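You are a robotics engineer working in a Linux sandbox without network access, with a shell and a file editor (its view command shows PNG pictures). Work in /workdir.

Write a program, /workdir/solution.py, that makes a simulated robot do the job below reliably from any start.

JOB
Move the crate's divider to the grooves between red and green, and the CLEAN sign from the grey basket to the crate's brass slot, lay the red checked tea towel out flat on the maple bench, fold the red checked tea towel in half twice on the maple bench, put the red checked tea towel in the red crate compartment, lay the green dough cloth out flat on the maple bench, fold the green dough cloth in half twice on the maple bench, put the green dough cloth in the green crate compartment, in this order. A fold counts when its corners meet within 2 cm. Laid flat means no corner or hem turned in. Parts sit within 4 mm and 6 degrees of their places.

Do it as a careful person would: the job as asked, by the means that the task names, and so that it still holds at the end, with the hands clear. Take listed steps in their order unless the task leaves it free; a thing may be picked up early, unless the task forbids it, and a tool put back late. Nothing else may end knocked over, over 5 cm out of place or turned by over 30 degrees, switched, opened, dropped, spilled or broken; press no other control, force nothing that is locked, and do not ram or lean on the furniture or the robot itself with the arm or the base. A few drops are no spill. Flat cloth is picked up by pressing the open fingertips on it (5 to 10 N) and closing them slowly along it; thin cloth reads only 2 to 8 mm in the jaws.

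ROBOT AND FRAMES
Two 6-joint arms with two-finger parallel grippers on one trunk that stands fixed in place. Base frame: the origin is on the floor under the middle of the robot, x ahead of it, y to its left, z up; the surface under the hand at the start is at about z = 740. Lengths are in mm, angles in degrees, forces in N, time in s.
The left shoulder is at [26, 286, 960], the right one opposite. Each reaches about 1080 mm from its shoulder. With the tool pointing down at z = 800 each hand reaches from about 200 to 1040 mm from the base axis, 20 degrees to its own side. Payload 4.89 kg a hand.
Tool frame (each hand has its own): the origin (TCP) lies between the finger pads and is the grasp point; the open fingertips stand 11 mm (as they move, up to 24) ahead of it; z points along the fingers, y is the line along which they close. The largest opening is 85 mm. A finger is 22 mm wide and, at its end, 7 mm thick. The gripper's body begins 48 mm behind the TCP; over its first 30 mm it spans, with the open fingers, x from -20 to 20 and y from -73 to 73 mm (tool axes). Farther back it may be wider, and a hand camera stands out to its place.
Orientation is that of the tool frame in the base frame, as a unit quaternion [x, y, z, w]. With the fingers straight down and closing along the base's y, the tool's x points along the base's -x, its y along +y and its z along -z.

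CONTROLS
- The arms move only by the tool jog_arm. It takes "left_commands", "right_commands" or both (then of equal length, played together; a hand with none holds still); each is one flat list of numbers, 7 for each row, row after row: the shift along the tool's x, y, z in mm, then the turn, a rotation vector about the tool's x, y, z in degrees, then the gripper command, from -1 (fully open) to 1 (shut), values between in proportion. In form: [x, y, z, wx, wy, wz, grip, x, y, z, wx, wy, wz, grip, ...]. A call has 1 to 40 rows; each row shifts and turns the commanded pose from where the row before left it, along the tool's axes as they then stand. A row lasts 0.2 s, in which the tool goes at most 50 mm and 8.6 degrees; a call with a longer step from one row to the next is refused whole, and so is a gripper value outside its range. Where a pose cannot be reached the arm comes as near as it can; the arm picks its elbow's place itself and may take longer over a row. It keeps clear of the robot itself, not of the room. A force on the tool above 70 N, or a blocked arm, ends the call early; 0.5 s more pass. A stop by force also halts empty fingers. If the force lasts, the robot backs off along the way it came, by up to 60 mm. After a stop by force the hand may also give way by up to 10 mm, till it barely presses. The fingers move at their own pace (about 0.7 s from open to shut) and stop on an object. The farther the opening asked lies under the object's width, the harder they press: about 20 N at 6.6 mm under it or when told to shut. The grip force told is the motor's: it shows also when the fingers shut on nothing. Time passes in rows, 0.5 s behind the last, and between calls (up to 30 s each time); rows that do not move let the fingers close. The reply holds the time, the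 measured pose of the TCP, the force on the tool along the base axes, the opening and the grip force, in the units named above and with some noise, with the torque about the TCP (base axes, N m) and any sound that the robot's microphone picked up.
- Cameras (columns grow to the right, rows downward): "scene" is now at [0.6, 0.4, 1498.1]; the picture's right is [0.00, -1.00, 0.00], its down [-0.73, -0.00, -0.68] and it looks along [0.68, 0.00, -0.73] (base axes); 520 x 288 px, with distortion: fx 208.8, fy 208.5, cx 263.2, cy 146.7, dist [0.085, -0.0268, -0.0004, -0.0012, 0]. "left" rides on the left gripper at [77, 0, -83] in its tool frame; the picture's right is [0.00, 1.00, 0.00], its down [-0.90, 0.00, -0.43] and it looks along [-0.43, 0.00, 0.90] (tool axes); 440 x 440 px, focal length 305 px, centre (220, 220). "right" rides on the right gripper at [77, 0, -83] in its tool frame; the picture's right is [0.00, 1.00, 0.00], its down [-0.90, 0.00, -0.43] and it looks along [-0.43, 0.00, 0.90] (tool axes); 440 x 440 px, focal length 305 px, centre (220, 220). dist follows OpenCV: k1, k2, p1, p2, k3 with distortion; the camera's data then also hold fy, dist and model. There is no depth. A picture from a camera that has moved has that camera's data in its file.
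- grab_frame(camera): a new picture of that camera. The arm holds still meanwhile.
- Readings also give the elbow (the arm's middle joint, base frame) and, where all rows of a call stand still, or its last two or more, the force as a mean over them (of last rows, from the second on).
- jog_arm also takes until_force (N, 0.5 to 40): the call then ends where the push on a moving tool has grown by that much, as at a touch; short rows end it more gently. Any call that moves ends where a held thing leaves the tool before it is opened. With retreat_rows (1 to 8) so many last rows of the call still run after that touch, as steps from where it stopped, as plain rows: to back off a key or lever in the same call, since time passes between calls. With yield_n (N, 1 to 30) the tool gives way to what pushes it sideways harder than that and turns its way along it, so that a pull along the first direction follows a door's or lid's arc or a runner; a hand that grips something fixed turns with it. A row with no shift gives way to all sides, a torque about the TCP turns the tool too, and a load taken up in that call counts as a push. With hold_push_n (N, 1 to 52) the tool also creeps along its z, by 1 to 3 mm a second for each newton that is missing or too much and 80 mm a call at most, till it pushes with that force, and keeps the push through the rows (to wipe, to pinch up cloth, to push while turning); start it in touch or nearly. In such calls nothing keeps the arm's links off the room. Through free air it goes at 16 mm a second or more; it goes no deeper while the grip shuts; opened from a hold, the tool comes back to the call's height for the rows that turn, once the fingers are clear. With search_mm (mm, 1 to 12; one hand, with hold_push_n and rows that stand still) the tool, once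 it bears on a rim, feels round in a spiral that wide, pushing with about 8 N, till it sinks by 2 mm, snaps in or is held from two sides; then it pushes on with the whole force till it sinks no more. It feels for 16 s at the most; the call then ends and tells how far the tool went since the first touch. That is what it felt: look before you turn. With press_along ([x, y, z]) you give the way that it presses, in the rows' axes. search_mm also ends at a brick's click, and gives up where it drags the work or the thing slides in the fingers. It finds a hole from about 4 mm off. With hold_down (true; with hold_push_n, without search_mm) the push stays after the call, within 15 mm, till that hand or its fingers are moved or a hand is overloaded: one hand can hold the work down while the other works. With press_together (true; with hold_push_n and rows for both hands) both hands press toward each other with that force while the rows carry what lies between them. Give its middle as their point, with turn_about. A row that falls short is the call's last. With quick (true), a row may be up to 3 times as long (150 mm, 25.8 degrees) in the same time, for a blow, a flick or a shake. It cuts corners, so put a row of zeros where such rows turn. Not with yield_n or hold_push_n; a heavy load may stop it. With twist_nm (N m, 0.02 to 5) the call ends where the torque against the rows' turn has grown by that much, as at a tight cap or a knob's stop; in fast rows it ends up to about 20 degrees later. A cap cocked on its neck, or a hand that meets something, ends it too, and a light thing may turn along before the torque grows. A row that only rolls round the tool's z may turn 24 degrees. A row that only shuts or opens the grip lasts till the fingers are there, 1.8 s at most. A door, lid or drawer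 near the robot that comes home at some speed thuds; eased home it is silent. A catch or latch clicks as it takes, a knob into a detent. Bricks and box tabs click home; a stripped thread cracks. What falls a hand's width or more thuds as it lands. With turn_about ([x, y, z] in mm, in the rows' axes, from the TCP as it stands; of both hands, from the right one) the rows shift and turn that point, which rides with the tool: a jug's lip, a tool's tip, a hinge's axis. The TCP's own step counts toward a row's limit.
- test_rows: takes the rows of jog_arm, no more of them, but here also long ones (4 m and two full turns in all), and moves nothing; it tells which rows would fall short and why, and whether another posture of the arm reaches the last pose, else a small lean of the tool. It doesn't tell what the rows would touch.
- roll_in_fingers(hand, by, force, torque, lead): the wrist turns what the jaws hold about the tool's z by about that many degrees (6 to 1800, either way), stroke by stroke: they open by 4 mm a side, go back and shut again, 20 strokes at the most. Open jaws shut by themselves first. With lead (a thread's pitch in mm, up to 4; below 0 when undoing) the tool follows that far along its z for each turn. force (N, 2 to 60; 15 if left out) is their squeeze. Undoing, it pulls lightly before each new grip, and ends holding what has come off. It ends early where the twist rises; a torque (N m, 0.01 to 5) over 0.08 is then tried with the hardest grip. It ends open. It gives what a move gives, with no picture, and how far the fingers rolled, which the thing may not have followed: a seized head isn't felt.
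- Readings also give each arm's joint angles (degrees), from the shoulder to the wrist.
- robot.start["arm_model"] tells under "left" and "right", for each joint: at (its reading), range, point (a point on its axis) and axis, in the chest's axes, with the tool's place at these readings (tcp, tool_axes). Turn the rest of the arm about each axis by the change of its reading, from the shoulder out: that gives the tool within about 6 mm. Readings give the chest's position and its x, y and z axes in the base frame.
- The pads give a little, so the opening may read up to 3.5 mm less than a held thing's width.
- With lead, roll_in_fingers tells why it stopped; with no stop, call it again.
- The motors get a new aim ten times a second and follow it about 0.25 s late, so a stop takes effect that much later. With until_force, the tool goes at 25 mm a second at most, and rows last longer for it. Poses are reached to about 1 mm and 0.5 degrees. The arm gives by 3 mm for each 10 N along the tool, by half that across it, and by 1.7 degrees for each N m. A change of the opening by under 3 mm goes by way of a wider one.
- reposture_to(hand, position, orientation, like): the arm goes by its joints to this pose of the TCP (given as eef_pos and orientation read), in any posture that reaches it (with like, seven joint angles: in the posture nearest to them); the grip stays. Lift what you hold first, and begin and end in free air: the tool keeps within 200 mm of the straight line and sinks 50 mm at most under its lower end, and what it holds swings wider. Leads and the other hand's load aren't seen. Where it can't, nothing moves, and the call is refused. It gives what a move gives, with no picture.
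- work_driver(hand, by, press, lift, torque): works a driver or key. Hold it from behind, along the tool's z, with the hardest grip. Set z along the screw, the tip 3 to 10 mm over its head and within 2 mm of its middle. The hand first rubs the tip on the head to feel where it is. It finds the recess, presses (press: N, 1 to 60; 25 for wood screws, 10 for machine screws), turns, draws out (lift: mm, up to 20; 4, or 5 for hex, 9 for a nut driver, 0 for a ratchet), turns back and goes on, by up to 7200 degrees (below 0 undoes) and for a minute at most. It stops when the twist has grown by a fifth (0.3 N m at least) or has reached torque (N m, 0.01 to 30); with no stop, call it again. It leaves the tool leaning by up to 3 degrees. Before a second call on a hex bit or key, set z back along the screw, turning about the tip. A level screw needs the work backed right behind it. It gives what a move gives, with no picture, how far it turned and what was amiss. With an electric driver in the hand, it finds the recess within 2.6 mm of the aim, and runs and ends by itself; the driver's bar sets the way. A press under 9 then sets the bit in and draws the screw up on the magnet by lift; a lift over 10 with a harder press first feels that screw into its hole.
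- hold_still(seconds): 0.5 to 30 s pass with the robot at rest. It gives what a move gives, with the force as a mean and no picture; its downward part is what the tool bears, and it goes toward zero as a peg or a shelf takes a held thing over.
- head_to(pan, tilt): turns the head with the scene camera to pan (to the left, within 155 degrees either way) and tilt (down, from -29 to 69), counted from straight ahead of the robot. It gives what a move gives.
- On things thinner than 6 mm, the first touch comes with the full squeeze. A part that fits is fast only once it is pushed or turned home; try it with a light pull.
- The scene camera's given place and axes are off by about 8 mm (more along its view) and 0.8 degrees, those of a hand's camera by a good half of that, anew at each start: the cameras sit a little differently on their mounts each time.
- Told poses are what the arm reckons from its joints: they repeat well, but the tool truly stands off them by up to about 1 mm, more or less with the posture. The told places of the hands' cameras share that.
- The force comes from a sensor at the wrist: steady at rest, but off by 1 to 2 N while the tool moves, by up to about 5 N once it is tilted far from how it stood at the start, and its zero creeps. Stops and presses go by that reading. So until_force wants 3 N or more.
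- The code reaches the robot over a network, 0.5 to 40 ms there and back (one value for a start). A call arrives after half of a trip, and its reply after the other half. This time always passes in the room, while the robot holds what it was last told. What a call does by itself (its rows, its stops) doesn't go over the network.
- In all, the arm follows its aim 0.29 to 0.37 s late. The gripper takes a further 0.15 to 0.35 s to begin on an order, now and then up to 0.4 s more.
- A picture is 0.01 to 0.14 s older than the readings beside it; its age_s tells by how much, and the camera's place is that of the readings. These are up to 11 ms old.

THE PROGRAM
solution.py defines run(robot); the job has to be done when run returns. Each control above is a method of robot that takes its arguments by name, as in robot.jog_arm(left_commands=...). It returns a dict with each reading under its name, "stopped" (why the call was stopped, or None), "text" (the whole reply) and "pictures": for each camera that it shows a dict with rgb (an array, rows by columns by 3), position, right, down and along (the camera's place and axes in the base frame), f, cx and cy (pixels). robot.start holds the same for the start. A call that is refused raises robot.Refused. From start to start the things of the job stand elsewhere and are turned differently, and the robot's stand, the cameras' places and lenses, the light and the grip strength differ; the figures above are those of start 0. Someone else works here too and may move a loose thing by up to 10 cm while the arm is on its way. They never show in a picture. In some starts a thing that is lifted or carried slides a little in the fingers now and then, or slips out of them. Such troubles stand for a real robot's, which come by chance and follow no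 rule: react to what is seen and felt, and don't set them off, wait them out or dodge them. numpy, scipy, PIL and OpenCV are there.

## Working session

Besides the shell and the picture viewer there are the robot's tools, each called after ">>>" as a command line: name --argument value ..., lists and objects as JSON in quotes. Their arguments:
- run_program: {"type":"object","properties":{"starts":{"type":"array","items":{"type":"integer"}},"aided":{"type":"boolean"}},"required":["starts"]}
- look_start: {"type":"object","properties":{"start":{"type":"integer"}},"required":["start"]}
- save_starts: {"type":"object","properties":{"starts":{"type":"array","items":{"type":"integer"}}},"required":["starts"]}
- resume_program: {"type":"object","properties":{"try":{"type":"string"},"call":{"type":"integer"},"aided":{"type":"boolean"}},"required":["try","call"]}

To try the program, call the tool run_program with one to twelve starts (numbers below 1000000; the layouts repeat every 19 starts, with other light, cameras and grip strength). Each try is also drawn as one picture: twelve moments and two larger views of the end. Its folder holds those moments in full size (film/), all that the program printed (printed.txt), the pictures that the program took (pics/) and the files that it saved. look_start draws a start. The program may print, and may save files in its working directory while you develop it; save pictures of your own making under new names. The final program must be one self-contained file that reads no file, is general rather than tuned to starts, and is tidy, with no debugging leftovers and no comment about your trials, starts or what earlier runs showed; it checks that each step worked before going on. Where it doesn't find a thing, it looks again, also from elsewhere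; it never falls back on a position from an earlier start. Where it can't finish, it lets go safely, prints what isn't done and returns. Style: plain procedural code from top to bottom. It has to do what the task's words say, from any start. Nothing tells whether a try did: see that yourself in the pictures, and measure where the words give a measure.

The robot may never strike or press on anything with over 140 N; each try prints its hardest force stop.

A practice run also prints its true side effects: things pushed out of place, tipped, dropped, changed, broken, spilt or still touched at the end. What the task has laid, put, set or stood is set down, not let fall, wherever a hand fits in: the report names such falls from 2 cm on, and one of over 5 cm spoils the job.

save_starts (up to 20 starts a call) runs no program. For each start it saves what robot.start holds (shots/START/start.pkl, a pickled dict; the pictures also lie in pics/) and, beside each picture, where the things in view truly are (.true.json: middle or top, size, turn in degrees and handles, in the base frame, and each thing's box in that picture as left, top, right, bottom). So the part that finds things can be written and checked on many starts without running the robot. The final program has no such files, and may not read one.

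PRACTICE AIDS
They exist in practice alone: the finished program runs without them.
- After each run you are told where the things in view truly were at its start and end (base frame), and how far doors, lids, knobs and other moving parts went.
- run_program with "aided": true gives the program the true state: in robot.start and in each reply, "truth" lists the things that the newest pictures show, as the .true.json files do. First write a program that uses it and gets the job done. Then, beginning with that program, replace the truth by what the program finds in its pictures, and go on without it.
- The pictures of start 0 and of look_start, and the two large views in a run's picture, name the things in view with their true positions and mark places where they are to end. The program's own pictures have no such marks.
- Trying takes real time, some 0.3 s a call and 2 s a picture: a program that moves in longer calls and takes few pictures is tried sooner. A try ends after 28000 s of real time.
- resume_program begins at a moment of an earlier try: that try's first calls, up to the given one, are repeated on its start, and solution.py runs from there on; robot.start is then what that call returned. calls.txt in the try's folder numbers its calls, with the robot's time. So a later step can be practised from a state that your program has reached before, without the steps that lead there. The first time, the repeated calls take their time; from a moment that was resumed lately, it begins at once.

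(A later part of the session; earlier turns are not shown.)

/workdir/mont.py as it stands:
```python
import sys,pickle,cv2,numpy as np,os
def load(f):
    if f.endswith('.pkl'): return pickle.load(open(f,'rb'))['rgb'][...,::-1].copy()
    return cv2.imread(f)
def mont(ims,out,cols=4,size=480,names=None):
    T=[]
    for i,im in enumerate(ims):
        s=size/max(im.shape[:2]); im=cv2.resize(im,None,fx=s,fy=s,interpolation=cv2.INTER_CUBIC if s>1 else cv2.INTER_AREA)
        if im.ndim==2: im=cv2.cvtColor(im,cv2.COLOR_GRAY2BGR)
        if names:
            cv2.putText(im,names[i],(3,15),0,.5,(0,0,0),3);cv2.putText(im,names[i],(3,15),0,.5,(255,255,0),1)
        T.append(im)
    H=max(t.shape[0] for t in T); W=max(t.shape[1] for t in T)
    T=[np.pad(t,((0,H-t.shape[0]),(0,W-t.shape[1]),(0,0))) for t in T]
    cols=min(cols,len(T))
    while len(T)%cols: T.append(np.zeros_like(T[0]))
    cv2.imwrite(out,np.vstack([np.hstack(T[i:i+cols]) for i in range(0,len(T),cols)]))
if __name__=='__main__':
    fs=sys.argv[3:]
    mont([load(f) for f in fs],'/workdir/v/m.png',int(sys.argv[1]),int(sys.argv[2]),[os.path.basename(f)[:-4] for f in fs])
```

View /workdir/v/m.png

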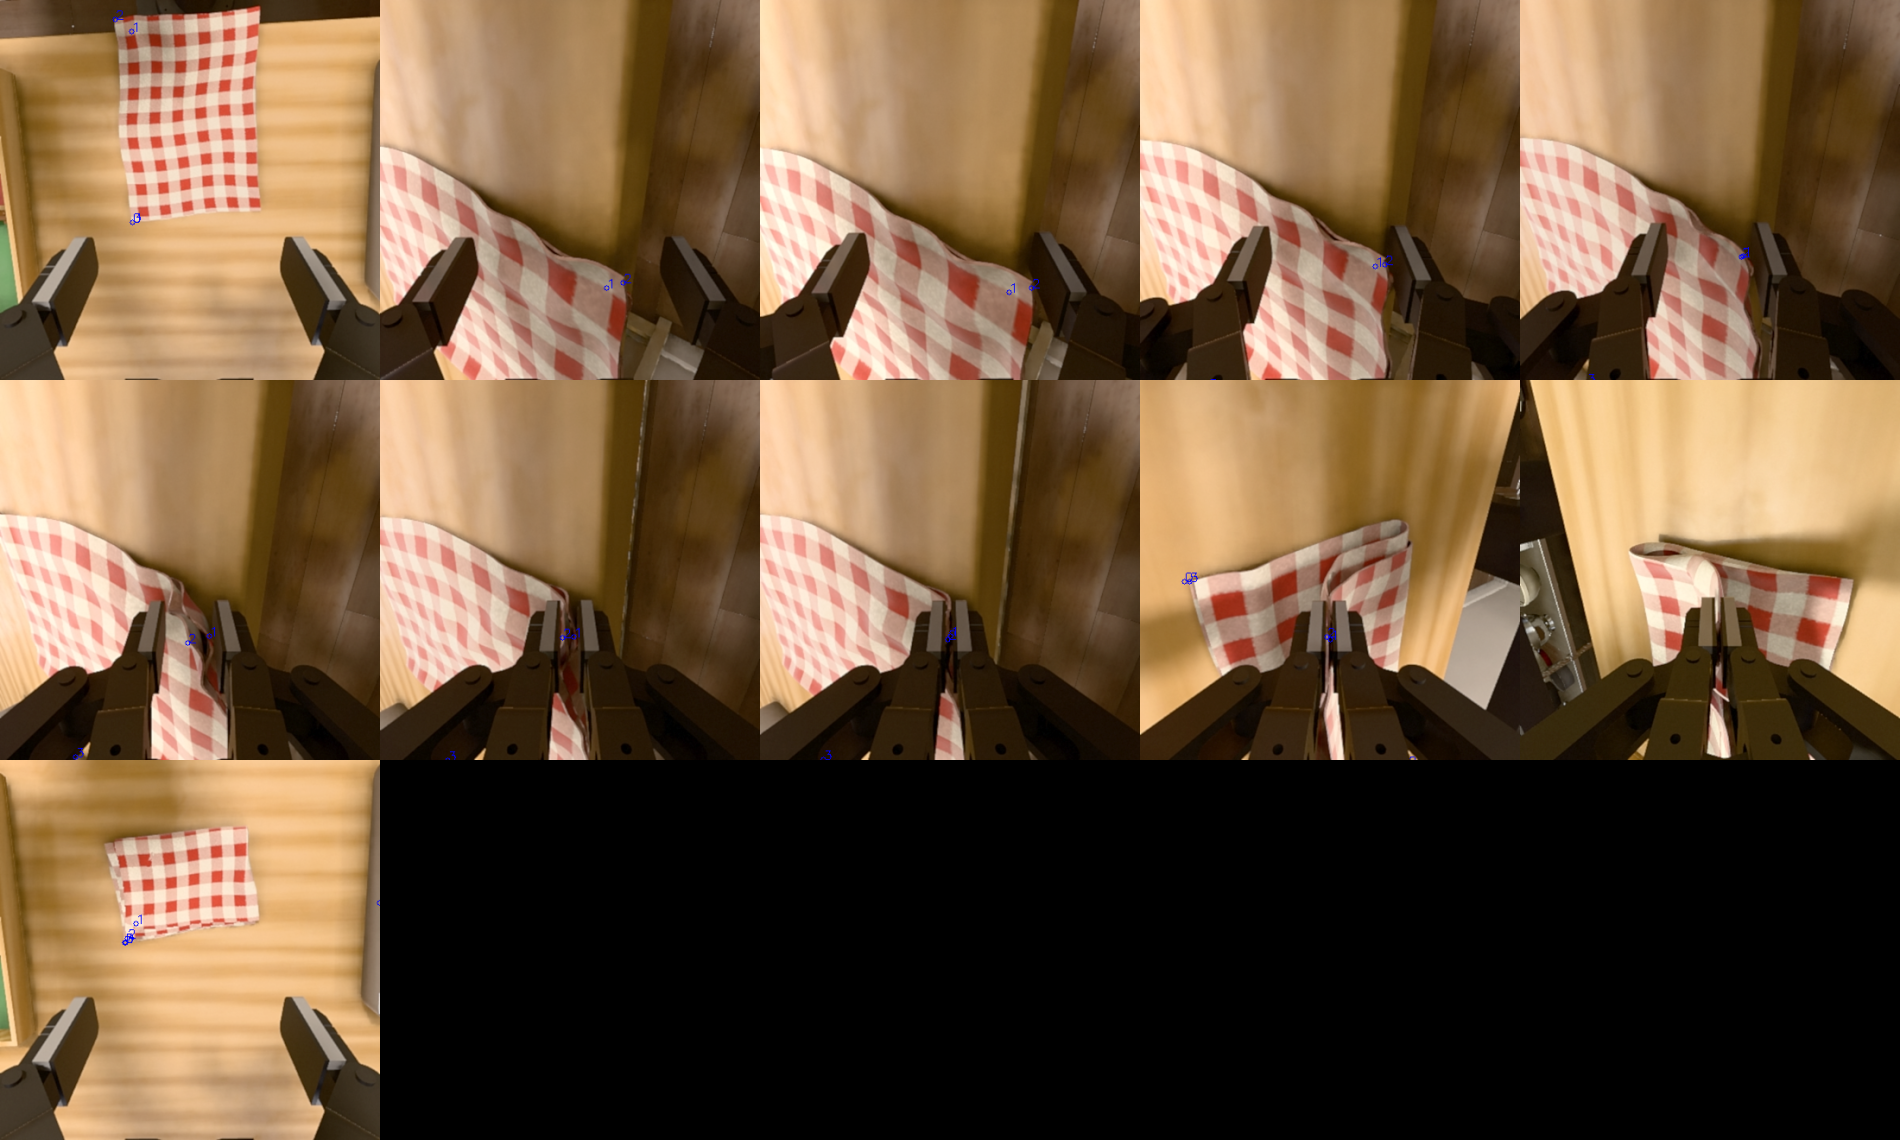

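```bash
cd /workdir && grep -n grab runs/073_start397/calls.txt | awk '{print NR, $0}' | sed -n 28,60p; ls runs/073_start397/pics | grep png | tr '\n' ' '; cat cz.py; cat src/g_flat.py
```

```text
28 100:100 190.1 s grab_frame
29 102:102 192.8 s grab_frame
30 105:105 199.9 s grab_frame
31 113:113 219.4 s grab_frame
32 115:115 222.8 s grab_frame
33 117:117 227.8 s grab_frame
34 119:119 231.8 s grab_frame
35 121:121 234.2 s grab_frame
36 123:123 238.8 s grab_frame
37 130:130 250.2 s grab_frame
38 149:149 286.5 s grab_frame
39 152:152 291.8 s grab_frame
40 159:159 303.3 s grab_frame
41 161:161 304.8 s grab_frame
42 175:175 358.4 s grab_frame
43 177:177 361.5 s grab_frame
44 188:188 404.8 s grab_frame
45 190:190 408.8 s grab_frame
46 200:200 447.6 s grab_frame
47 209:209 478.5 s grab_frame
48 215:215 491.6 s grab_frame
49 219:219 504.9 s grab_frame
50 220:220 505.0 s grab_frame
51 229:229 521.4 s grab_frame
52 235:235 535.9 s grab_frame
53 237:237 539.1 s grab_frame
54 245:245 565.1 s grab_frame
55 248:248 569.8 s grab_frame
56 261:261 608.7 s grab_frame
57 263:263 611.8 s grab_frame
58 273:273 648.1 s grab_frame
59 282:282 673.7 s grab_frame
60 288:288 686.8 s grab_frame
000_left.png 000_right.png 000_scene.png 002_scene.png 004_right.png 005_left.png 008_right.png 009_left.png 011_right.png 012_left.png 015_right.png 016_left.png 025_right.png 028_right.png 036_right.png 052_right.png 054_right.png 056_right.png 059_right.png 061_right.png 077_right.png 097_left.png 099_right.png 108_right.png 110_right.png 112_right.png 115_right.png 117_right.png 119_right.png 122_right.png 124_right.png 126_left.png 130_right.png 140_right.png 142_right.png 144_right.png 147_right.png 149_right.png 151_right.png 159_right.png 180_right.png 184_left.png 191_left.png 194_left.png 210_left.png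 213_right.png 226_right.png 228_right.png 239_right.png 250_right.png 256_right.png 261_right.png 262_left.png 271_right.png 278_right.png 280_right.png 289_right.png 292_left.png 306_left.png 308_right.png 319_right.png 329_right.png 335_right.png 340_right.png 341_left.png 350_right.png 359_right.png 361_right.png 369_right.png 372_right.png 380_right.png 382_right.png 385_left.png # cz.py RUN size cols start,pic,t|g,corner|raw ... : close views of a corner
exec(open('/workdir/lib.py').read())
run,size,cols=map(int,sys.argv[1:4]); ims=[]
for spec in sys.argv[4:]:
    s,n,k,i=spec.split(','); p=U(run,int(s),int(n)); cl=TOWEL if k=='t' else DOUGH_CLOTH
    if i=='r': im=marked(p,.8,1)
    else:
        o=outline_in(p,cl,state['cloth']+(55,0)); c=corners_of(o)
        im,px=ortho(p,c[int(i)]+18*unit(c.mean(0)-c[int(i)]),48,748,96/size,0)
    im=cv2.resize(im,(size,size)); cv2.putText(im,s+' #'+n,(3,14),0,.5,(255,0,0),1); ims.append(im)
mont(ims,'/workdir/v/m.png',cols,size)


# ---------------------------------------------------------------- laying a cloth out flat

def measure_edge():
    """Look closely at the bench's near edge."""
    for distance in (260, 320, 380):
        middle = (state["bench"][0] + 5, state["work"][1])
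        near = near_edge_in(look("right", at(middle, BENCH), distance, -bearing("right", middle)), middle)
        if near is not None:
            state["bench"][0], state["work"][0] = near, max(near + 190, 590)
            return
    raise RuntimeError("the bench's edge cannot be seen")


def basket_grips(picture, cloth):
    """Grips on the two corners of a cloth that lie toward the basket's middle, or None."""
    basket = state["basket"]
    spots = grid((0, 0), 200, 0, CELL)[..., :2]
    rgb = sample(picture, np.dstack([world(basket, spots), np.full(spots.shape[:2], FLOOR + 12)]))
    own, other = (dyed_like(rgb, each) & within(spots, BASKET_HALF - 8)
                  for each in (cloth, TOWEL if cloth is DOUGH_CLOTH else DOUGH_CLOTH))
    if own.sum() * CELL ** 2 < 1500:
        return None
    body = shrunk(grown(own, 30), 30 - cloth["border"])
    fit_for = (cv2.blur(body.astype(np.float32), (13, 33)) > 0.85) & within(spots, BASKET_HALF - (57, 24))
    if other.sum() * CELL ** 2 > 1500:
        fit_for &= ~grown(other, 45)
    if not fit_for.any():
        return None
    inward = -np.sign(spots[own][:, 0].mean())
    points = [world(basket, spots[fit_for][(spots[fit_for] @ (0.5 * inward, side)).argmax()]) for side in (-1, 1)]
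    grips = {hand: (point, reaching(hand, at(point, BASKET_RIM), tool(yaw), yaw))
             for hand, point, yaw in zip(HANDS, points, (basket[2] + 90, basket[2] - 90))}
    return grips if points[0][1] - points[1][1] > 140 else {"left": grips["left"]}


def edge_grips(outline, cloth):
    """Grips on the outline's truest edge, the heading in which it faces, and the size along it.

    Best is a whole edge that trailed in the last lay. A rumpled corner is left free, since a pinch would kink it."""
    corners, options = corners_of(outline), []
    for ends in zip(corners, np.roll(corners, -1, axis=0)):
        along, length = unit(ends[1] - ends[0]), gap(*ends)
        size = cloth["size"][::-1] if length < np.ptp(outline @ across(along)) else cloth["size"]
        rumpled = [any(gap(end, point) < 130 for point in state["rumpled"]) for end in ends]
        whole = abs(length - size[0]) < 32 and not all(rumpled)
        rumpled = [each and not whole for each in rumpled]
        points = [on_cloth(outline, end + side * (78 if free else 18) * along + 31 * across(along), across(along))
                  for end, side, free in zip(ends, (1, -1), rumpled)]
        blunt = [abs(angle_at(outline, end, 30) - 89) + 60 * free for end, free in zip(ends, rumpled)]
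        if whole:
            score = length + 120 - 3 * abs(length - size[0]) + 40 * across(along) @ way(state["lay"])
            score -= 2 * sum(blunt) + 6 * np.clip(max(blunt) - 28, 0, 15)
        else:
            score = 0.4 * min(length, cloth["size"][1]) + 70 * any(rumpled) - 2 * min(blunt)
        score -= 2 * np.linalg.norm(outline - np.mean(ends, axis=0), axis=1).min()
        if gap(*points) > 120 + 20 * abs(along[0]):
            leftward = (-0.4 * (1 if size[0] > size[1] else along[0]), 1)
            options.append((score, pair(*points, leftward), heading(along) - 90, size))
    return max(options, key=lambda option: option[0])[1:] if options else corner_grip(outline, cloth)


def corner_grip(outline, cloth):
    """Grip of one hand on the outline's outermost corner, the heading in which it points, and the size as it hangs."""
    corners, middle = corners_of(outline), outline.mean(axis=0)
    tip = corners[(np.linalg.norm(corners - middle, axis=1) + corners @ (0.05, -0.05)).argmax()]
    inward = unit(middle - tip)
    grips = {"right": (on_cloth(outline, tip + 35 * inward, inward), tool(heading(inward) % 180 - 90))}
    return grips, heading(-inward), (0, 0.82 * np.hypot(*cloth["size"]))


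def on_cloth(outline, point, closing):
    """The place nearest to a point at which both open fingertips stand on the cloth and over the bench."""
    spots = grid(point, 60, 0, 4)[..., :2].reshape(-1, 2)
    spots, border = spots[spots[:, 0] > state["bench"][0] + 25], outline.astype(np.float32)
    for spot in spots[np.argsort(np.linalg.norm(spots - point, axis=1))]:
        if all(cv2.pointPolygonTest(border, tuple(spot + side * 13 * closing), True) > 9 for side in (1, -1)):
            return spot
    return point


def smooth_out(grips, lay, hands):
    """Let go of a laid cloth. Some hands stroke their corners flat as they do; one alone also draws the cloth aslant."""
    others = [hand for hand in grips if hand not in hands]
    if others:
        set_jaws({hand: 50 for hand in others}, rest=0)
        move({hand: [(at(pose(hand)[0], CLEAR), None, None)] for hand in others})
    if hands:
        outward = {hand: grips[hand][0] - middle_of(grips) for hand in hands}
        ahead, aside = (105, np.clip(222 - np.linalg.norm(outward[hands[0]]), 12, 55)) if others else (80, 12)
        gather(hands, 60, 5, 9, {hand: way(lay) * ahead + unit(outward[hand]) * aside for hand in hands})
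    state["rumpled"] = [(point + pose(hand)[0][:2]) / 2 for hand, (point, _) in grips.items() if others]


def room_for(length, drop, cornered):
    """Middle for a lay at which the hands keep clear of the crate and the basket, with room for their strokes."""
    wanted = state["work"] + (0, 40 * (("right" in cornered) - ("left" in cornered)))
    nearest = state["bench"][0] + drop / 2 + (48 if len(cornered) == 2 else 85)
    return np.clip(wanted, (nearest, state["crate"][1] + CRATE_SIDE + length / 2 + 44),
                   (np.inf, state["basket"][1] - BASKET_HALF[1] - length / 2 - 30))


def lay_out(grips, facing, size, cornered=()):
    """Lift a cloth by an edge, draw that taut and drag the cloth down on the bench. Hands at its corners smooth them out."""
    length, drop = np.array(size) - 30
    line = grips["left"][0] - grips["right"][0] if len(grips) == 2 else way((facing + 90) % 180)
    spin, slack = wrap(90 - heading(line)), max(length - np.linalg.norm(line), 0)
    cornered = cornered if len(grips) == 2 else ()
    lay = state["lay"] = 180 * (abs(wrap(facing + spin)) > 90)
    middle = state["cloth"] = room_for(length, drop, cornered)
    goal = moved(grips, middle, spin)
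    follow([over(grips, lay, 0, 0.45 * drop + 50),
            over(moved(grips, 0.6 * middle_of(grips) + 0.4 * middle, spin / 2), lay, 0, drop + 60),
            over(goal, lay, -100, drop + 50)], 180, rest=3)
    if len(grips) == 2 and slack > 20 and holds(grips):
        step = over(moved(goal, middle, 0, slack), lay, -100, drop + 50)
        move({hand: [step[hand]] for hand in grips}, speed=15, until_force=3.5)
        span = gap(*(pose(hand)[0] + pose(hand)[1][:, 2] * TIPS for hand in HANDS))
        goal = moved(goal, middle, 0, span - np.linalg.norm(line) - 10)
    start, (end, hem) = -drop / 2 - 75, (drop / 2 - 75, 28) if cornered else (drop / 2, 42)
    follow([over(goal, lay, *step) for step in ((start, drop + 30), (start + 10, drop - 8), (start + 60, drop - 32),
                                                (end - 25, hem + 22, -9), (end + hem / 3.5, hem, -9))], 150, rest=2)
    follow([over(goal, lay, end, 7, -9)], 90)
    smooth_out(moved(goal, middle + way(lay) * end), lay, [hand for hand in cornered if holds([hand])])


def fetch(cloth):
    """Take a cloth from the basket to the bench, until the basket stands aside without it."""
    for _ in range(6):
        grips = basket_grips(arrange("basket", state["aside"]), cloth)
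        if grips is None:
            return
        if pinch(grips, 42, FLOOR + 3):
            lay_out(grips, 180, cloth["size"], cloth["drawn_by"])
    raise RuntimeError(f"the {cloth['name']} does not come out of the basket")


def lay_flat(cloth):
    """Lay a cloth out by its edges, or by a corner while it stays doubled, until it lies flat. Gives its corners."""
    doubled = 0
    for lays in range(20):
        outline = see(cloth, 500)
        if outline is None:
            fetch(cloth)
            continue
        corners = corners_of(outline)
        if lies_flat(outline, cloth, np.clip(lays - 3, 0, 12) / 2):
            return corners
        doubled = doubled + 1 if area(outline) < 0.65 * np.prod(cloth["size"]) else 0
        grips, facing, size = (corner_grip if doubled % 4 == 3 else edge_grips)(outline, cloth)
        if pinch(grips, 46) or pinch(grips, 52):
            lay_out(grips, facing, size, [hand for hand in grips if min(gap(grips[hand][0], each) for each in corners) < 60])
        else:
            state["lay"] = facing
            for name in THINGS:
                arrange(name, state["aside"])
    raise RuntimeError(f"the {cloth['name']} does not lie flat")
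```

```bash
cd /workdir && ls -la runs/073_start397/pics | grep -E "2[0-9][0-9]_.*png"; grep -n "def U" -A12 lib.py; python3 - <<'E'
import cv2,numpy as np
ims=[]
for n in (213,226,228,239,250,256):
    im=cv2.imread('/workdir/runs/073_start397/pics/%03d_right.png'%n); im=cv2.resize(im,(660,660),interpolation=cv2.INTER_CUBIC); cv2.putText(im,str(n),(5,20),0,.7,(255,0,0),2); ims.append(im)
cv2.imwrite('/workdir/v/m.png',np.vstack([np.hstack(ims[:3]),np.hstack(ims[3:])]))
E
```

```text
-rw-r--r-- 1 agent agent 246261 Jan  1  1970 210_left.png
-rw-r--r-- 1 agent agent 241114 Jan  1  1970 213_right.png
-rw-r--r-- 1 agent agent 243375 Jan  1  1970 226_right.png
-rw-r--r-- 1 agent agent 242956 Jan  1  1970 228_right.png
-rw-r--r-- 1 agent agent 248480 Jan  1  1970 239_right.png
-rw-r--r-- 1 agent agent 231345 Jan  1  1970 250_right.png
-rw-r--r-- 1 agent agent 230667 Jan  1  1970 256_right.png
-rw-r--r-- 1 agent agent 210772 Jan  1  1970 261_right.png
-rw-r--r-- 1 agent agent 222262 Jan  1  1970 262_left.png
-rw-r--r-- 1 agent agent 219964 Jan  1  1970 271_right.png
-rw-r--r-- 1 agent agent 218553 Jan  1  1970 278_right.png
-rw-r--r-- 1 agent agent 214870 Jan  1  1970 280_right.png
-rw-r--r-- 1 agent agent 225093 Jan  1  1970 289_right.png
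-rw-r--r-- 1 agent agent 235264 Jan  1  1970 292_left.png
32:def U(run,s,n):
33-    f=glob.glob('/workdir/runs/%03d_start%d/pics/%03d_*.png'%(run,s,n))[0]; p=json.load(open(f[:-3]+'json')); p['rgb']=cv2.imread(f)[...,::-1].copy(); p['position']=np.array(p['position'])
34-    t=TT(layout(s),'bench'); m=t.get('centre') or t['top']; sz=sorted(t['size'][:2])
35-    state.update(bench=np.array([m[0]-sz[0]/2,m[1]-sz[1]/2]),crate=np.array([600,-900,0.]),basket=np.array([600,900,0.]),cloth=on_level(p,[(220,165)],740)[0]-(55,0)); return p
```

View /workdir/v/m.png

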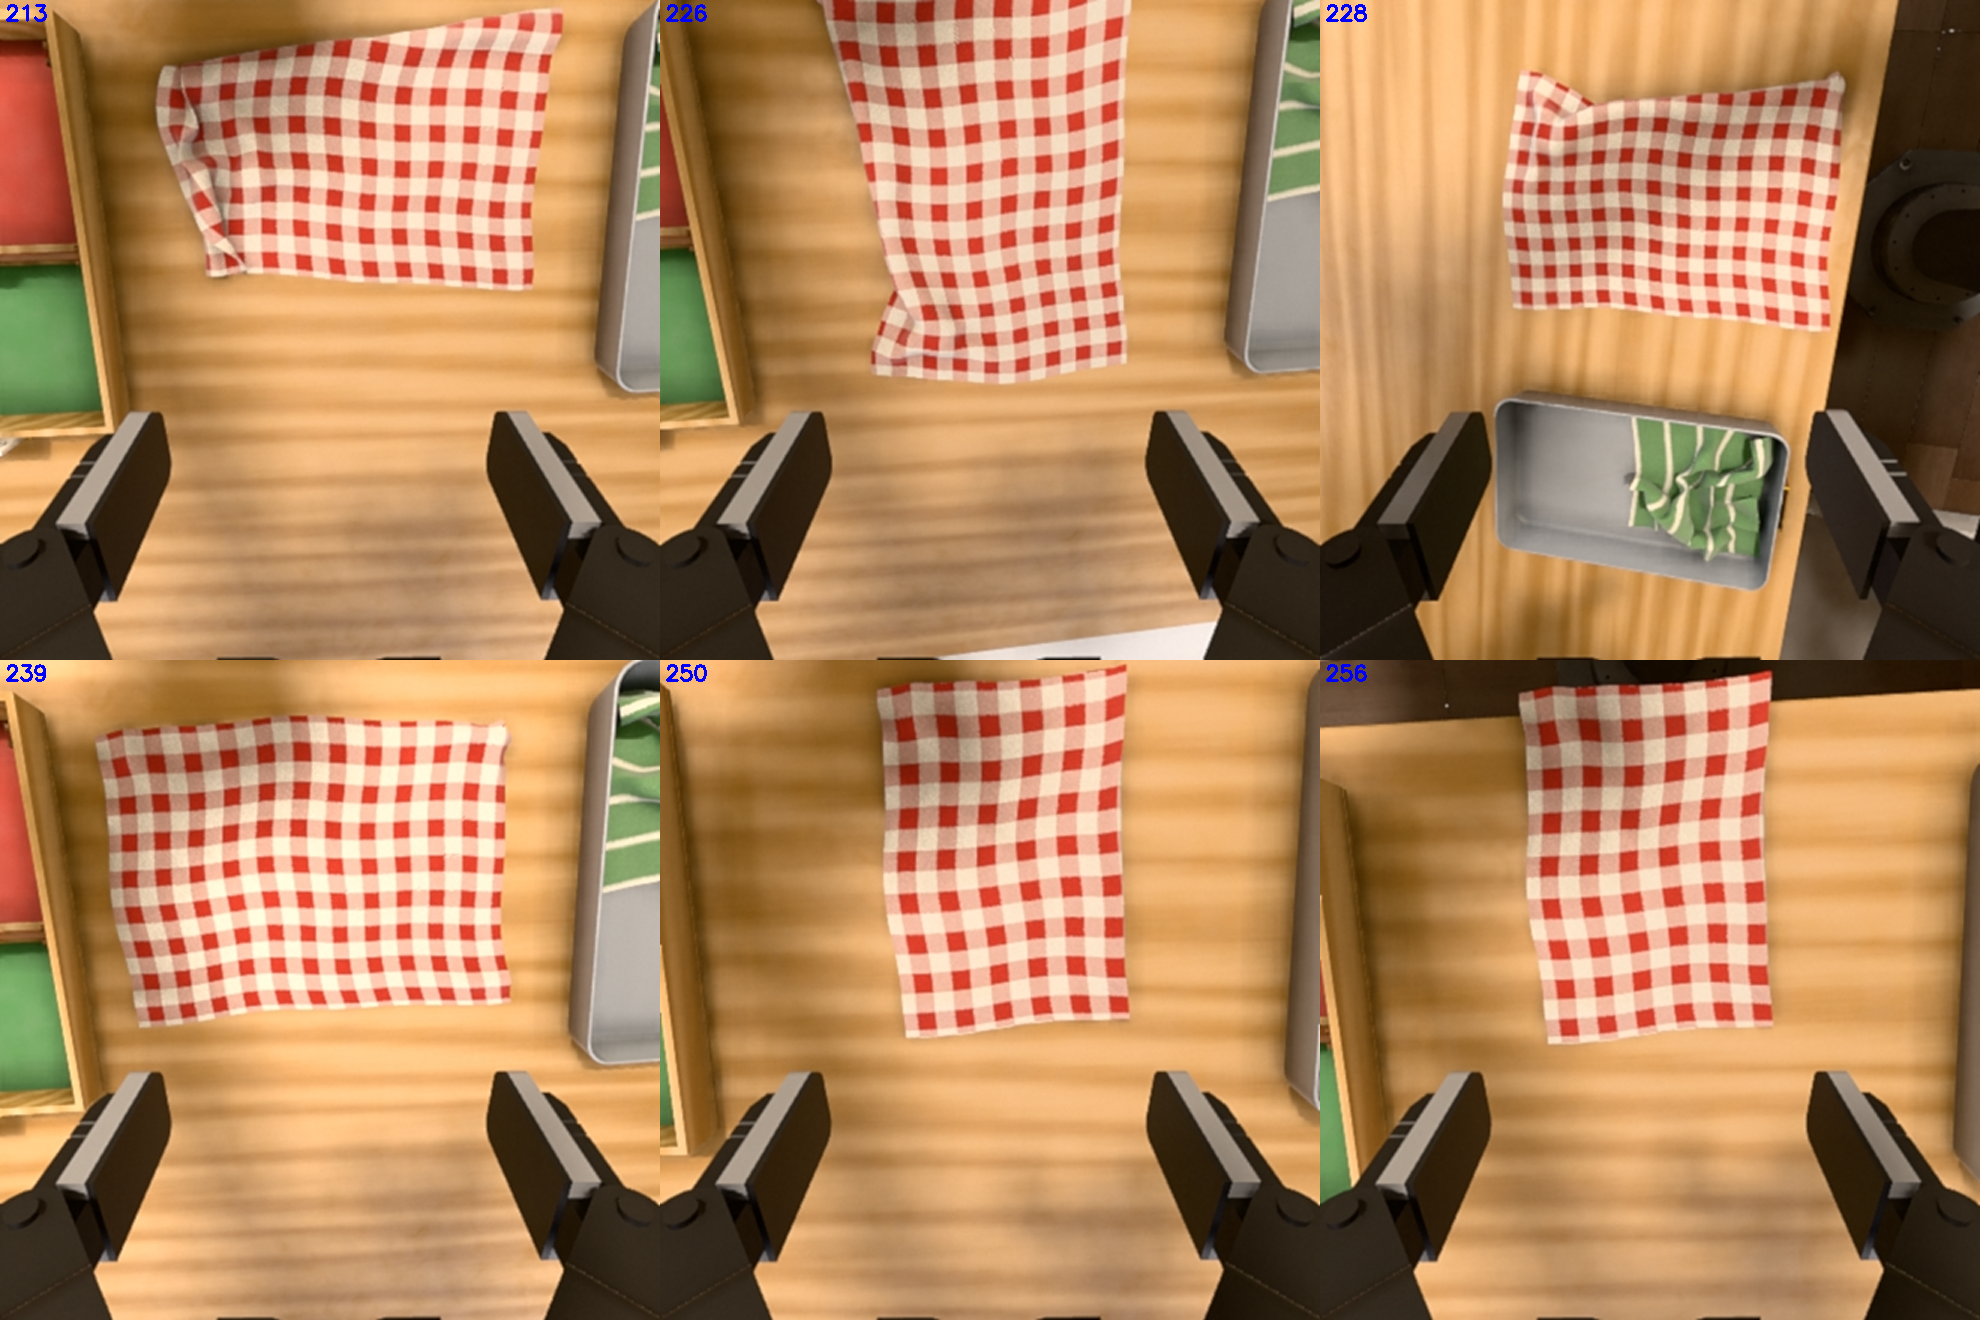

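```bash
cd /workdir && cat src/e_see.py; sed -n 1,200p src/f_cloth.py; cat src/i_main.py
```

```text
# ---------------------------------------------------------------- seeing the cloths
# Beside its looks, each cloth has allowances in mm for its stiffness: how far a flat side may curl short, how far the
# hem springs on in the second fold, and how much a good packet's sides may exceed a quarter of the cloth.

TOWEL = {"name": "tea towel", "size": (420.0, 298.0), "side": RED, "drawn_by": ["left"],
         "dye": REDNESS, "depth": 0.16, "border": 14, "unlike_wood": np.array([0.2, -1.2, 1]),
         "curl": 16, "spring": (5.0, 2.0), "excess": (7, 10, 15, 17)}
DOUGH_CLOTH = {"name": "dough cloth", "size": (280.0, 280.0), "side": GREEN, "drawn_by": [],
               "dye": np.array([-1.5, 2, -0.5]), "depth": 0.07, "border": 0, "unlike_wood": np.array([-1, 0.4, 0.6]),
               "curl": 24, "spring": (7.5, -1.0), "excess": (4, 10, 15, 12)}
CELL = 1.5


def grown(mask, mm):
    return ndimage.distance_transform_edt(~mask) * CELL <= mm


def shrunk(mask, mm):
    return ndimage.distance_transform_edt(mask) * CELL > mm


def largest(mask):
    labels, count = ndimage.label(mask)
    return labels == 1 + np.bincount(labels.ravel())[1:].argmax() if count else mask


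def dyed_like(rgb, cloth):
    return ndimage.binary_opening(hue(rgb, cloth["dye"]) > cloth["depth"], iterations=2)


def behind(picture, table, name):
    """Which points of a table the crate or the basket hides from the camera."""
    half = {"crate": (212, CRATE_SIDE + 12), "basket": BASKET_HALF + (12, 5)}[name]
    eye = picture["position"]
    parts = np.linspace(0, (BASKET_RIM - BENCH) / (eye[2] - BENCH), 3)
    return np.any([within(local(state[name], (table + (eye - table) * part)[..., :2]), half) for part in parts], axis=0)


def outline_in(picture, cloth, middle):
    """Outline of a cloth that lies on the bench or juts over its near edge, counterclockwise, or None."""
    table = grid(middle, 420, BENCH + 4, CELL)
    rgb = cv2.GaussianBlur(sample(picture, table), (0, 0), 0.8)
    depth = table[..., 0] - state["bench"][0]
    free = ~behind(picture, table, "crate") & ~behind(picture, table, "basket") & (rgb.max(axis=-1) > 30) & (depth > -70)
    dyed = dyed_like(rgb, cloth) & free
    if dyed.sum() * CELL ** 2 < 1500:
        return None
    core = largest(shrunk(grown(dyed, 24), 24))
    near = grown(core, 28)
    ring = grown(core, 55) & ~near & free & (depth > 5)
    value = hue(rgb, cloth["unlike_wood"])
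    ring &= value < np.percentile(value[ring], 92)
    wood = cv2.GaussianBlur(value * ring, (0, 0), 25) / (cv2.GaussianBlur(ring.astype(np.float32), (0, 0), 25) + 1e-6)
    on_bench = value > (wood + np.percentile(value[core], 30)) / 2
    on_floor = rgb[..., 1] > 0.7 * np.percentile(rgb[..., 1][core], 50)
    mask = (on_bench | (depth < -6)) & (on_floor | (depth > 8)) & near & free | dyed
    mask |= shrunk(grown(mask, 8), 8) & (depth < 12)
    mask = largest(ndimage.binary_opening(ndimage.binary_fill_holes(mask), iterations=2))
    cells = cv2.findContours(mask.astype(np.uint8), cv2.RETR_EXTERNAL, cv2.CHAIN_APPROX_NONE)[0][0][:, 0]
    return table[cells[:, 1], cells[:, 0], :2]


def see(cloth, distance):
    """Outline of a cloth on the bench, from a view that shows all of it; None if it is not there."""
    middle, yaw = state["cloth"], 0
    for swing in (0, 0, 25, -25):
        target = at(middle + way(yaw) * distance / 8.5, BENCH)
        travel({"left": (at((560, state["work"][1] + 360 + yaw), 1020), tool(-45)),
                "right": viewpoint("right", target, distance, yaw + swing - bearing("right", middle))}, OPEN, rest=2)
        picture = photo("right")
        outline = outline_in(picture, cloth, middle)
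        middle = state["work"] if outline is None else (outline.min(axis=0) + outline.max(axis=0)) / 2
        if outline is not None:
            pixels = project(picture, np.column_stack([outline, np.full(len(outline), BENCH)]))
            if (within(pixels - (220, 131), (214, 128)) | within(pixels - (220, 300), (92, 100))).all():
                break
            yaw = max(yaw, 90 * (np.ptp(outline[:, 0]) > max(np.ptp(outline[:, 1]), 330)))
        distance = min(distance + 90, 600)
    state["cloth"] = middle
    return outline


def area(outline):
    return cv2.contourArea(outline.astype(np.float32))


def corner_toward(outline, diagonal):
    """The outline's outermost corner toward a heading, as though it were square."""
    tip = outline[(outline @ way(diagonal)).argmax()]
    around = outline[np.linalg.norm(outline - tip, axis=1) < 14]
    return sum(side * (around @ side).max() for side in (way(diagonal - 45), way(diagonal + 45)))


def corners_of(outline):
    """The outline's four outermost corners: near right, far right, far left, near left."""
    angle = (cv2.minAreaRect(outline.astype(np.float32))[2] + 45) % 90 - 45
    return np.array([corner_toward(outline, angle + diagonal) for diagonal in (-135, -45, 45, 135)])


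def corner_near(picture, cloth, guess, diagonal):
    """A corner of the cloth that points toward a heading, from a close view; the guess where it does not show."""
    table = grid(guess, 36, BENCH + 3, 0.5)
    rgb = cv2.GaussianBlur(sample(picture, table), (0, 0), 1.5)
    value, lit = hue(rgb, cloth["unlike_wood"]), rgb.max(axis=-1) > 0.45 * np.median(rgb.max(axis=-1))
    wood, dye = np.percentile(value[lit], (25, 94))
    mask = largest(ndimage.binary_opening((value > (wood + dye) / 2) & lit, iterations=3))
    corner = corner_toward(table[mask][:, :2], diagonal) if dye - wood > 0.04 and mask.any() else guess
    return corner if gap(corner, guess) < 32 else guess


def sides_of(corners):
    """Lengths of the right, far, left and near side."""
    return np.linalg.norm(np.roll(corners, -1, axis=0) - corners, axis=1)


def angle_at(outline, corner, radius=16):
    """The outline's angle near a corner, in degrees."""
    tip = outline[np.linalg.norm(outline - corner, axis=1).argmin()]
    around = outline[np.linalg.norm(outline - tip, axis=1) < radius]
    return 2 * np.degrees(np.arcsin(np.linalg.norm(around[:, None] - around, axis=2).max() / (2 * radius)))


def lies_flat(outline, cloth, leeway):
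    """Whether the outline has the cloth's whole area, whole sides and square corners."""
    corners, (length, width) = corners_of(outline), cloth["size"]
    return (area(outline) > (length - 13.5) * (width - 13.5)
            and (sides_of(corners) > np.array([width, length] * 2) - cloth["curl"] - leeway).all()
            and all(angle_at(outline, corner) < 120 + 4 * leeway for corner in corners))


# ---------------------------------------------------------------- handling the cloths
# Grips are {hand: (place of the fingertips, orientation)}.

def tips_ahead(width):
    return np.interp(width, [0, 30, 50, 70, 85], [TIPS, 23.7, 21, 16.3, 10.7])


def reaching(hand, tips, orientation, toward):
    """The orientation, leant toward a heading as far as the arm needs to bring its fingertips to a point."""
    for lean in range(0, 46, 3):
        facing = leaning(lean, toward) @ orientation
        if spare(hand, tips - facing[:, 2] * TIPS, facing) > 0:
            return facing
    return orientation


def pair(first, second, leftward=(-0.3, 1)):
    """Grips of both hands on two points, with the jaws closing across the line between them."""
    splay = np.clip((170 + 55 * unit(second - first)[0] ** 2 - gap(first, second)) / 5.5, 0, 15)
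    flips = [(0, 0), (0, 180), (180, 0)] if gap(first, second) > 235 else [(0, 0)]
    options = []
    for points, flip in itertools.product(((first, second), (second, first)), flips):
        yaws = wrap(heading(points[1] - points[0]) + np.array([0, 180]) + flip)
        grips = {hand: (point, tool(yaw, splay)) for hand, point, yaw in zip(HANDS, points, yaws)}
        ease = min(spare(hand, at(point, 800), facing) for hand, (point, facing) in grips.items())
        twisted = np.abs(yaws).sum() / 10 + 9 * any(flip)
        options.append((min(ease, 0) * 10 + (points[0] - points[1]) @ leftward - twisted, grips))
    return max(options, key=lambda option: option[0])[1]


def middle_of(grips):
    return np.mean([point for point, _ in grips.values()], axis=0)


def moved(grips, middle, spin=0.0, widen=0.0):
    """The grips about another middle, turned and drawn apart."""
    twist, old = turn(UP * spin), middle_of(grips)
    return {hand: (middle + twist[:2, :2] @ (point - old + unit(point - old) * widen / 2), twist @ facing)
            for hand, (point, facing) in grips.items()}


def between(first, second, part):
    return {hand: (point + (second[hand][0] - point) * part, facing @ turn(turn_between(facing, second[hand][1]) * part))
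            for hand, (point, facing) in first.items()}


def over(grips, lay, ahead, height, lean=0.0, width=None):
    """Waypoint with the fingertips some way ahead of the grips along a heading, at a height over the bench."""
    step = {}
    for hand, (point, facing) in grips.items():
        tips = at(point + way(lay) * ahead, BENCH + height)
        facing = reaching(hand, tips, leaning(lean, lay) @ facing, bearing(hand, tips))
        step[hand] = (tips - facing[:, 2] * TIPS, facing, width)
    return step


def follow(steps, speed, **options):
    """Lead hands through waypoints, also where cloth leaves a hand or an arm falls short. Tells what else stopped them."""
    for _ in range(4):
        stop = move({hand: [step[hand] for step in steps] for hand in steps[0]}, speed, **options)
        if not slipped(stop) and stop != "out of reach":
            return stop
        nearest = np.argmin([sum(gap(pose(hand)[0], step[hand][0]) for hand in step) for step in steps])
        steps = steps[min(nearest + (stop == "out of reach"), len(steps) - 1):]
    return None


def holds(grips, thinnest=0.8, thickest=16):
    return all(thinnest < opening(hand) < thickest for hand in grips)


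def settle_on(grips, width, surface=BENCH):
    """Bring open fingertips down to just over a cloth, feeling their way below the rims. Tells whether they got there."""
    high, low = ({hand: (at(point, z) - facing[:, 2] * tips_ahead(width), facing) for hand, (point, facing) in grips.items()}
                 for z in (BASKET_RIM, surface + 8))
    if travel(high, width):
        move({hand: [(*low[hand], None)] for hand in grips}, speed=25, until_force=15)
    return all(pose(hand)[0][2] < low[hand][0][2] + 15 for hand in grips)


def press(hand, push):
    """Let the fingertips sink until they bear on the cloth."""
    for _ in range(6):
        move({hand: []}, rest=6, hold_push_n=push)
        if force(hand)[2] > 0.6 * push:
            return


def gather(hands, width, push, pace, drags=None):
    """Press the fingertips on a cloth, move them along it to an opening by `pace` mm a row, and drag them on."""
    starts, wait, pulls = {hand: state["width"][hand] for hand in hands}, 6, 8 if drags else 0
    for _ in range(5):
        count = max(1, round(abs(max(starts.values()) - width) / pace))
        rows = {hand: [[0.15 * (-1) ** index, 0, 0, 0, 0, 0, grip_value(w)] for index, w in
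                       enumerate([start] * wait + [*np.linspace(start, width, count + 1)[1:]] + [width] * 3)]
                + [[*(at(drags[hand], 0) @ pose(hand)[1] / pulls), 0, 0, 0, grip_value(width)] for _ in range(pulls)]
                for hand, start in starts.items()}
        if play(rows, hold_push_n=push) in (None, "out of reach"):
            break
        starts, wait = {hand: opening(hand) for hand in hands}, 0
    state["width"].update({hand: width for hand in hands})


def pinch(grips, width, surface=BENCH, thickest=16):
    """Pinch up a ridge with each hand and lift it a little. Where a hand has none, all let go. Tells whether they hold."""
    if not settle_on(grips, width, surface):
        return False
    gather(grips, 0, 7, 6)
    if holds(grips):
        move({hand: [step] for hand, step in over(grips, 0, 0, surface - BENCH + 60).items()}, 120, rest=1)
    if holds(grips, thickest=thickest):
        return True
    follow([over(grips, 0, 0, surface - BENCH + 15, 0, jaws) for jaws in (None, 40)], 120)
    return False


# ---------------------------------------------------------------- the job

def put_away(cloth):
    """Lay a cloth out flat, fold it twice and stow it; undo folds that come out badly and begin anew."""
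    fetch(cloth)
    for leeway in (0, 0, 1, 2, 3, 5):
        corners = fold_once(cloth, lay_flat(cloth))
        if is_folded(corners, cloth, 1, leeway):
            corners = fold_again(cloth, corners)
        if is_folded(corners, cloth, 2, leeway):
            if stow(cloth, corners):
                return
        elif is_folded(corners, cloth, 2, ROUGHLY):
            undo_two_folds(cloth, corners)
        elif is_folded(corners, cloth, 1, ROUGHLY):
            undo_one_fold(cloth, corners)
    raise RuntimeError(f"the {cloth['name']} does not come out folded")


def put_back():
    for name in THINGS:
        arrange(name, state["homes"])


def let_go():
    """Set down whatever the hands hold, open them and take them away."""
    for hand in HANDS:
        if state["width"][hand] == 0 and opening(hand) > 0.8:
            lower(hand, FLOOR + TIPS, 5)
            set_jaws({hand: 30}, rest=0)
    travel({hand: parked(hand) for hand in HANDS}, OPEN)


def run(robot):
    wake(robot)
    steps = [("moving the divider", (survey, plan_room, move_divider)),
             ("moving the CLEAN sign", (move_sign,)),
             ("folding and stowing the tea towel", (measure_edge, lambda: put_away(TOWEL))),
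             ("folding and stowing the dough cloth", (lambda: put_away(DOUGH_CLOTH),)),
             ("sliding the crate and the basket back", (put_back,))]
    try:
        while steps:
            for action in steps[0][1]:
                action()
            steps.pop(0)
    except (RuntimeError, robot.Refused) as trouble:
        print(f"Stopped, since {trouble}. Not done: {', '.join(name for name, _ in steps)}.")
    let_go()
```

```bash
cd /workdir && cat lib.py; ls runs/073_start401/pics | grep png | tr '\n' ' '; python3 cz.py 73 400 4 397,239,t,0 397,239,t,1 397,239,t,2 397,239,t,3
```

```text
import glob,pickle,sys,json,os
for f in sorted(glob.glob('/workdir/src/*.py')): exec(compile(open(f).read(),f,'exec'))
from mont import mont
np.set_printoptions(precision=1,suppress=True,linewidth=200)
def P(f): return pickle.load(open(f,'rb'))
def ortho(p,mid,reach,z=745,step=.5,lines=50):
    G=grid(mid,reach,z,step); im=sample(p,G)[::-1,::-1,::-1].copy()
    def px(q): return (int((mid[1]+reach-q[1])/step),int((mid[0]+reach-q[0])/step))
    if lines:
      for v in range(-1000,1300,lines):
        if abs(v-mid[0])<reach: y=px((v,0))[1]; cv2.line(im,(0,y),(9999,y),(255,255,0),1); cv2.putText(im,str(v),(2,y-2),0,.45,(0,0,0),1)
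        if abs(v-mid[1])<reach: x=px((0,v))[0]; cv2.line(im,(x,0),(x,9999),(255,255,0),1); cv2.putText(im,str(v),(x+2,32),0,.45,(0,0,0),1)
    for t in p.get('truth') or []:
        for i,c in enumerate(t.get('own_corners',[])): cv2.circle(im,px(c),4,(255,0,0),2); cv2.putText(im,str(i),px(c),0,.6,(255,0,0),2)
    return im,px
def marked(p,gamma=.7,s=2):
    im=cv2.resize((255*(p['rgb'][...,::-1]/255.)**gamma).astype(np.uint8),None,fx=s,fy=s,interpolation=cv2.INTER_CUBIC)
    for t in p.get('truth') or []:
        for i,c in enumerate(t.get('own_corners',[])): q=tuple(((project(p,c)+.5)*s).astype(int).tolist()); cv2.circle(im,q,3,(255,0,0),1); cv2.putText(im,str(i),q,0,.5,(255,0,0),1)
    return im
def layout(s):
    d={}
    for f in glob.glob('/workdir/shots/%d/pics/*.true.json'%(s%19)):
        for t in json.load(open(f))['things']: d[t['name']]=t
    return d
def TT(p,n):
    return ([t for t in (p.get('truth') or [] if 'rgb' in p else p.values()) if n in t['name']] or [None])[0]
def TP(p,n):
    t=TT(p,n); q=np.array([*t['centre'][:2],t['yaw']-90.]); return at(world(q,({'l':6.5,'b':-6.2}.get(n[0],0),0)),q[2])
def dirs(run): return sorted(glob.glob('/workdir/runs/%03d_*'%run),key=num)
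def num(d): return int(d.split('start')[1].split('/')[0])
def U(run,s,n):
    f=glob.glob('/workdir/runs/%03d_start%d/pics/%03d_*.png'%(run,s,n))[0]; p=json.load(open(f[:-3]+'json')); p['rgb']=cv2.imread(f)[...,::-1].copy(); p['position']=np.array(p['position'])
    t=TT(layout(s),'bench'); m=t.get('centre') or t['top']; sz=sorted(t['size'][:2])
    state.update(bench=np.array([m[0]-sz[0]/2,m[1]-sz[1]/2]),crate=np.array([600,-900,0.]),basket=np.array([600,900,0.]),cloth=on_level(p,[(220,165)],740)[0]-(55,0)); return p
000_left.png 000_right.png 000_scene.png 002_scene.png 004_right.png 005_left.png 008_right.png 009_left.png 011_right.png 012_left.png 015_right.png 016_left.png 025_right.png 028_right.png 036_right.png 057_left.png 059_right.png 070_right.png 081_right.png 085_left.png 094_left.png 096_left.png 116_left.png 118_right.png 121_right.png 135_right.png 146_right.png 148_right.png 160_right.png 162_right.png 174_right.png 184_right.png 192_right.png 196_right.png 197_left.png 207_right.png 214_right.png 216_right.png 225_right.png 228_left.png 242_left.png 245_right.png 257_right.png 267_right.png 278_right.png 288_right.png 290_right.png 298_right.png 303_right.png 304_left.png 313_right.png 320_right.png 322_right.png 330_right.png 333_right.png 341_right.png 343_right.png 346_left.png 353_left.png 355_left.png 
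```

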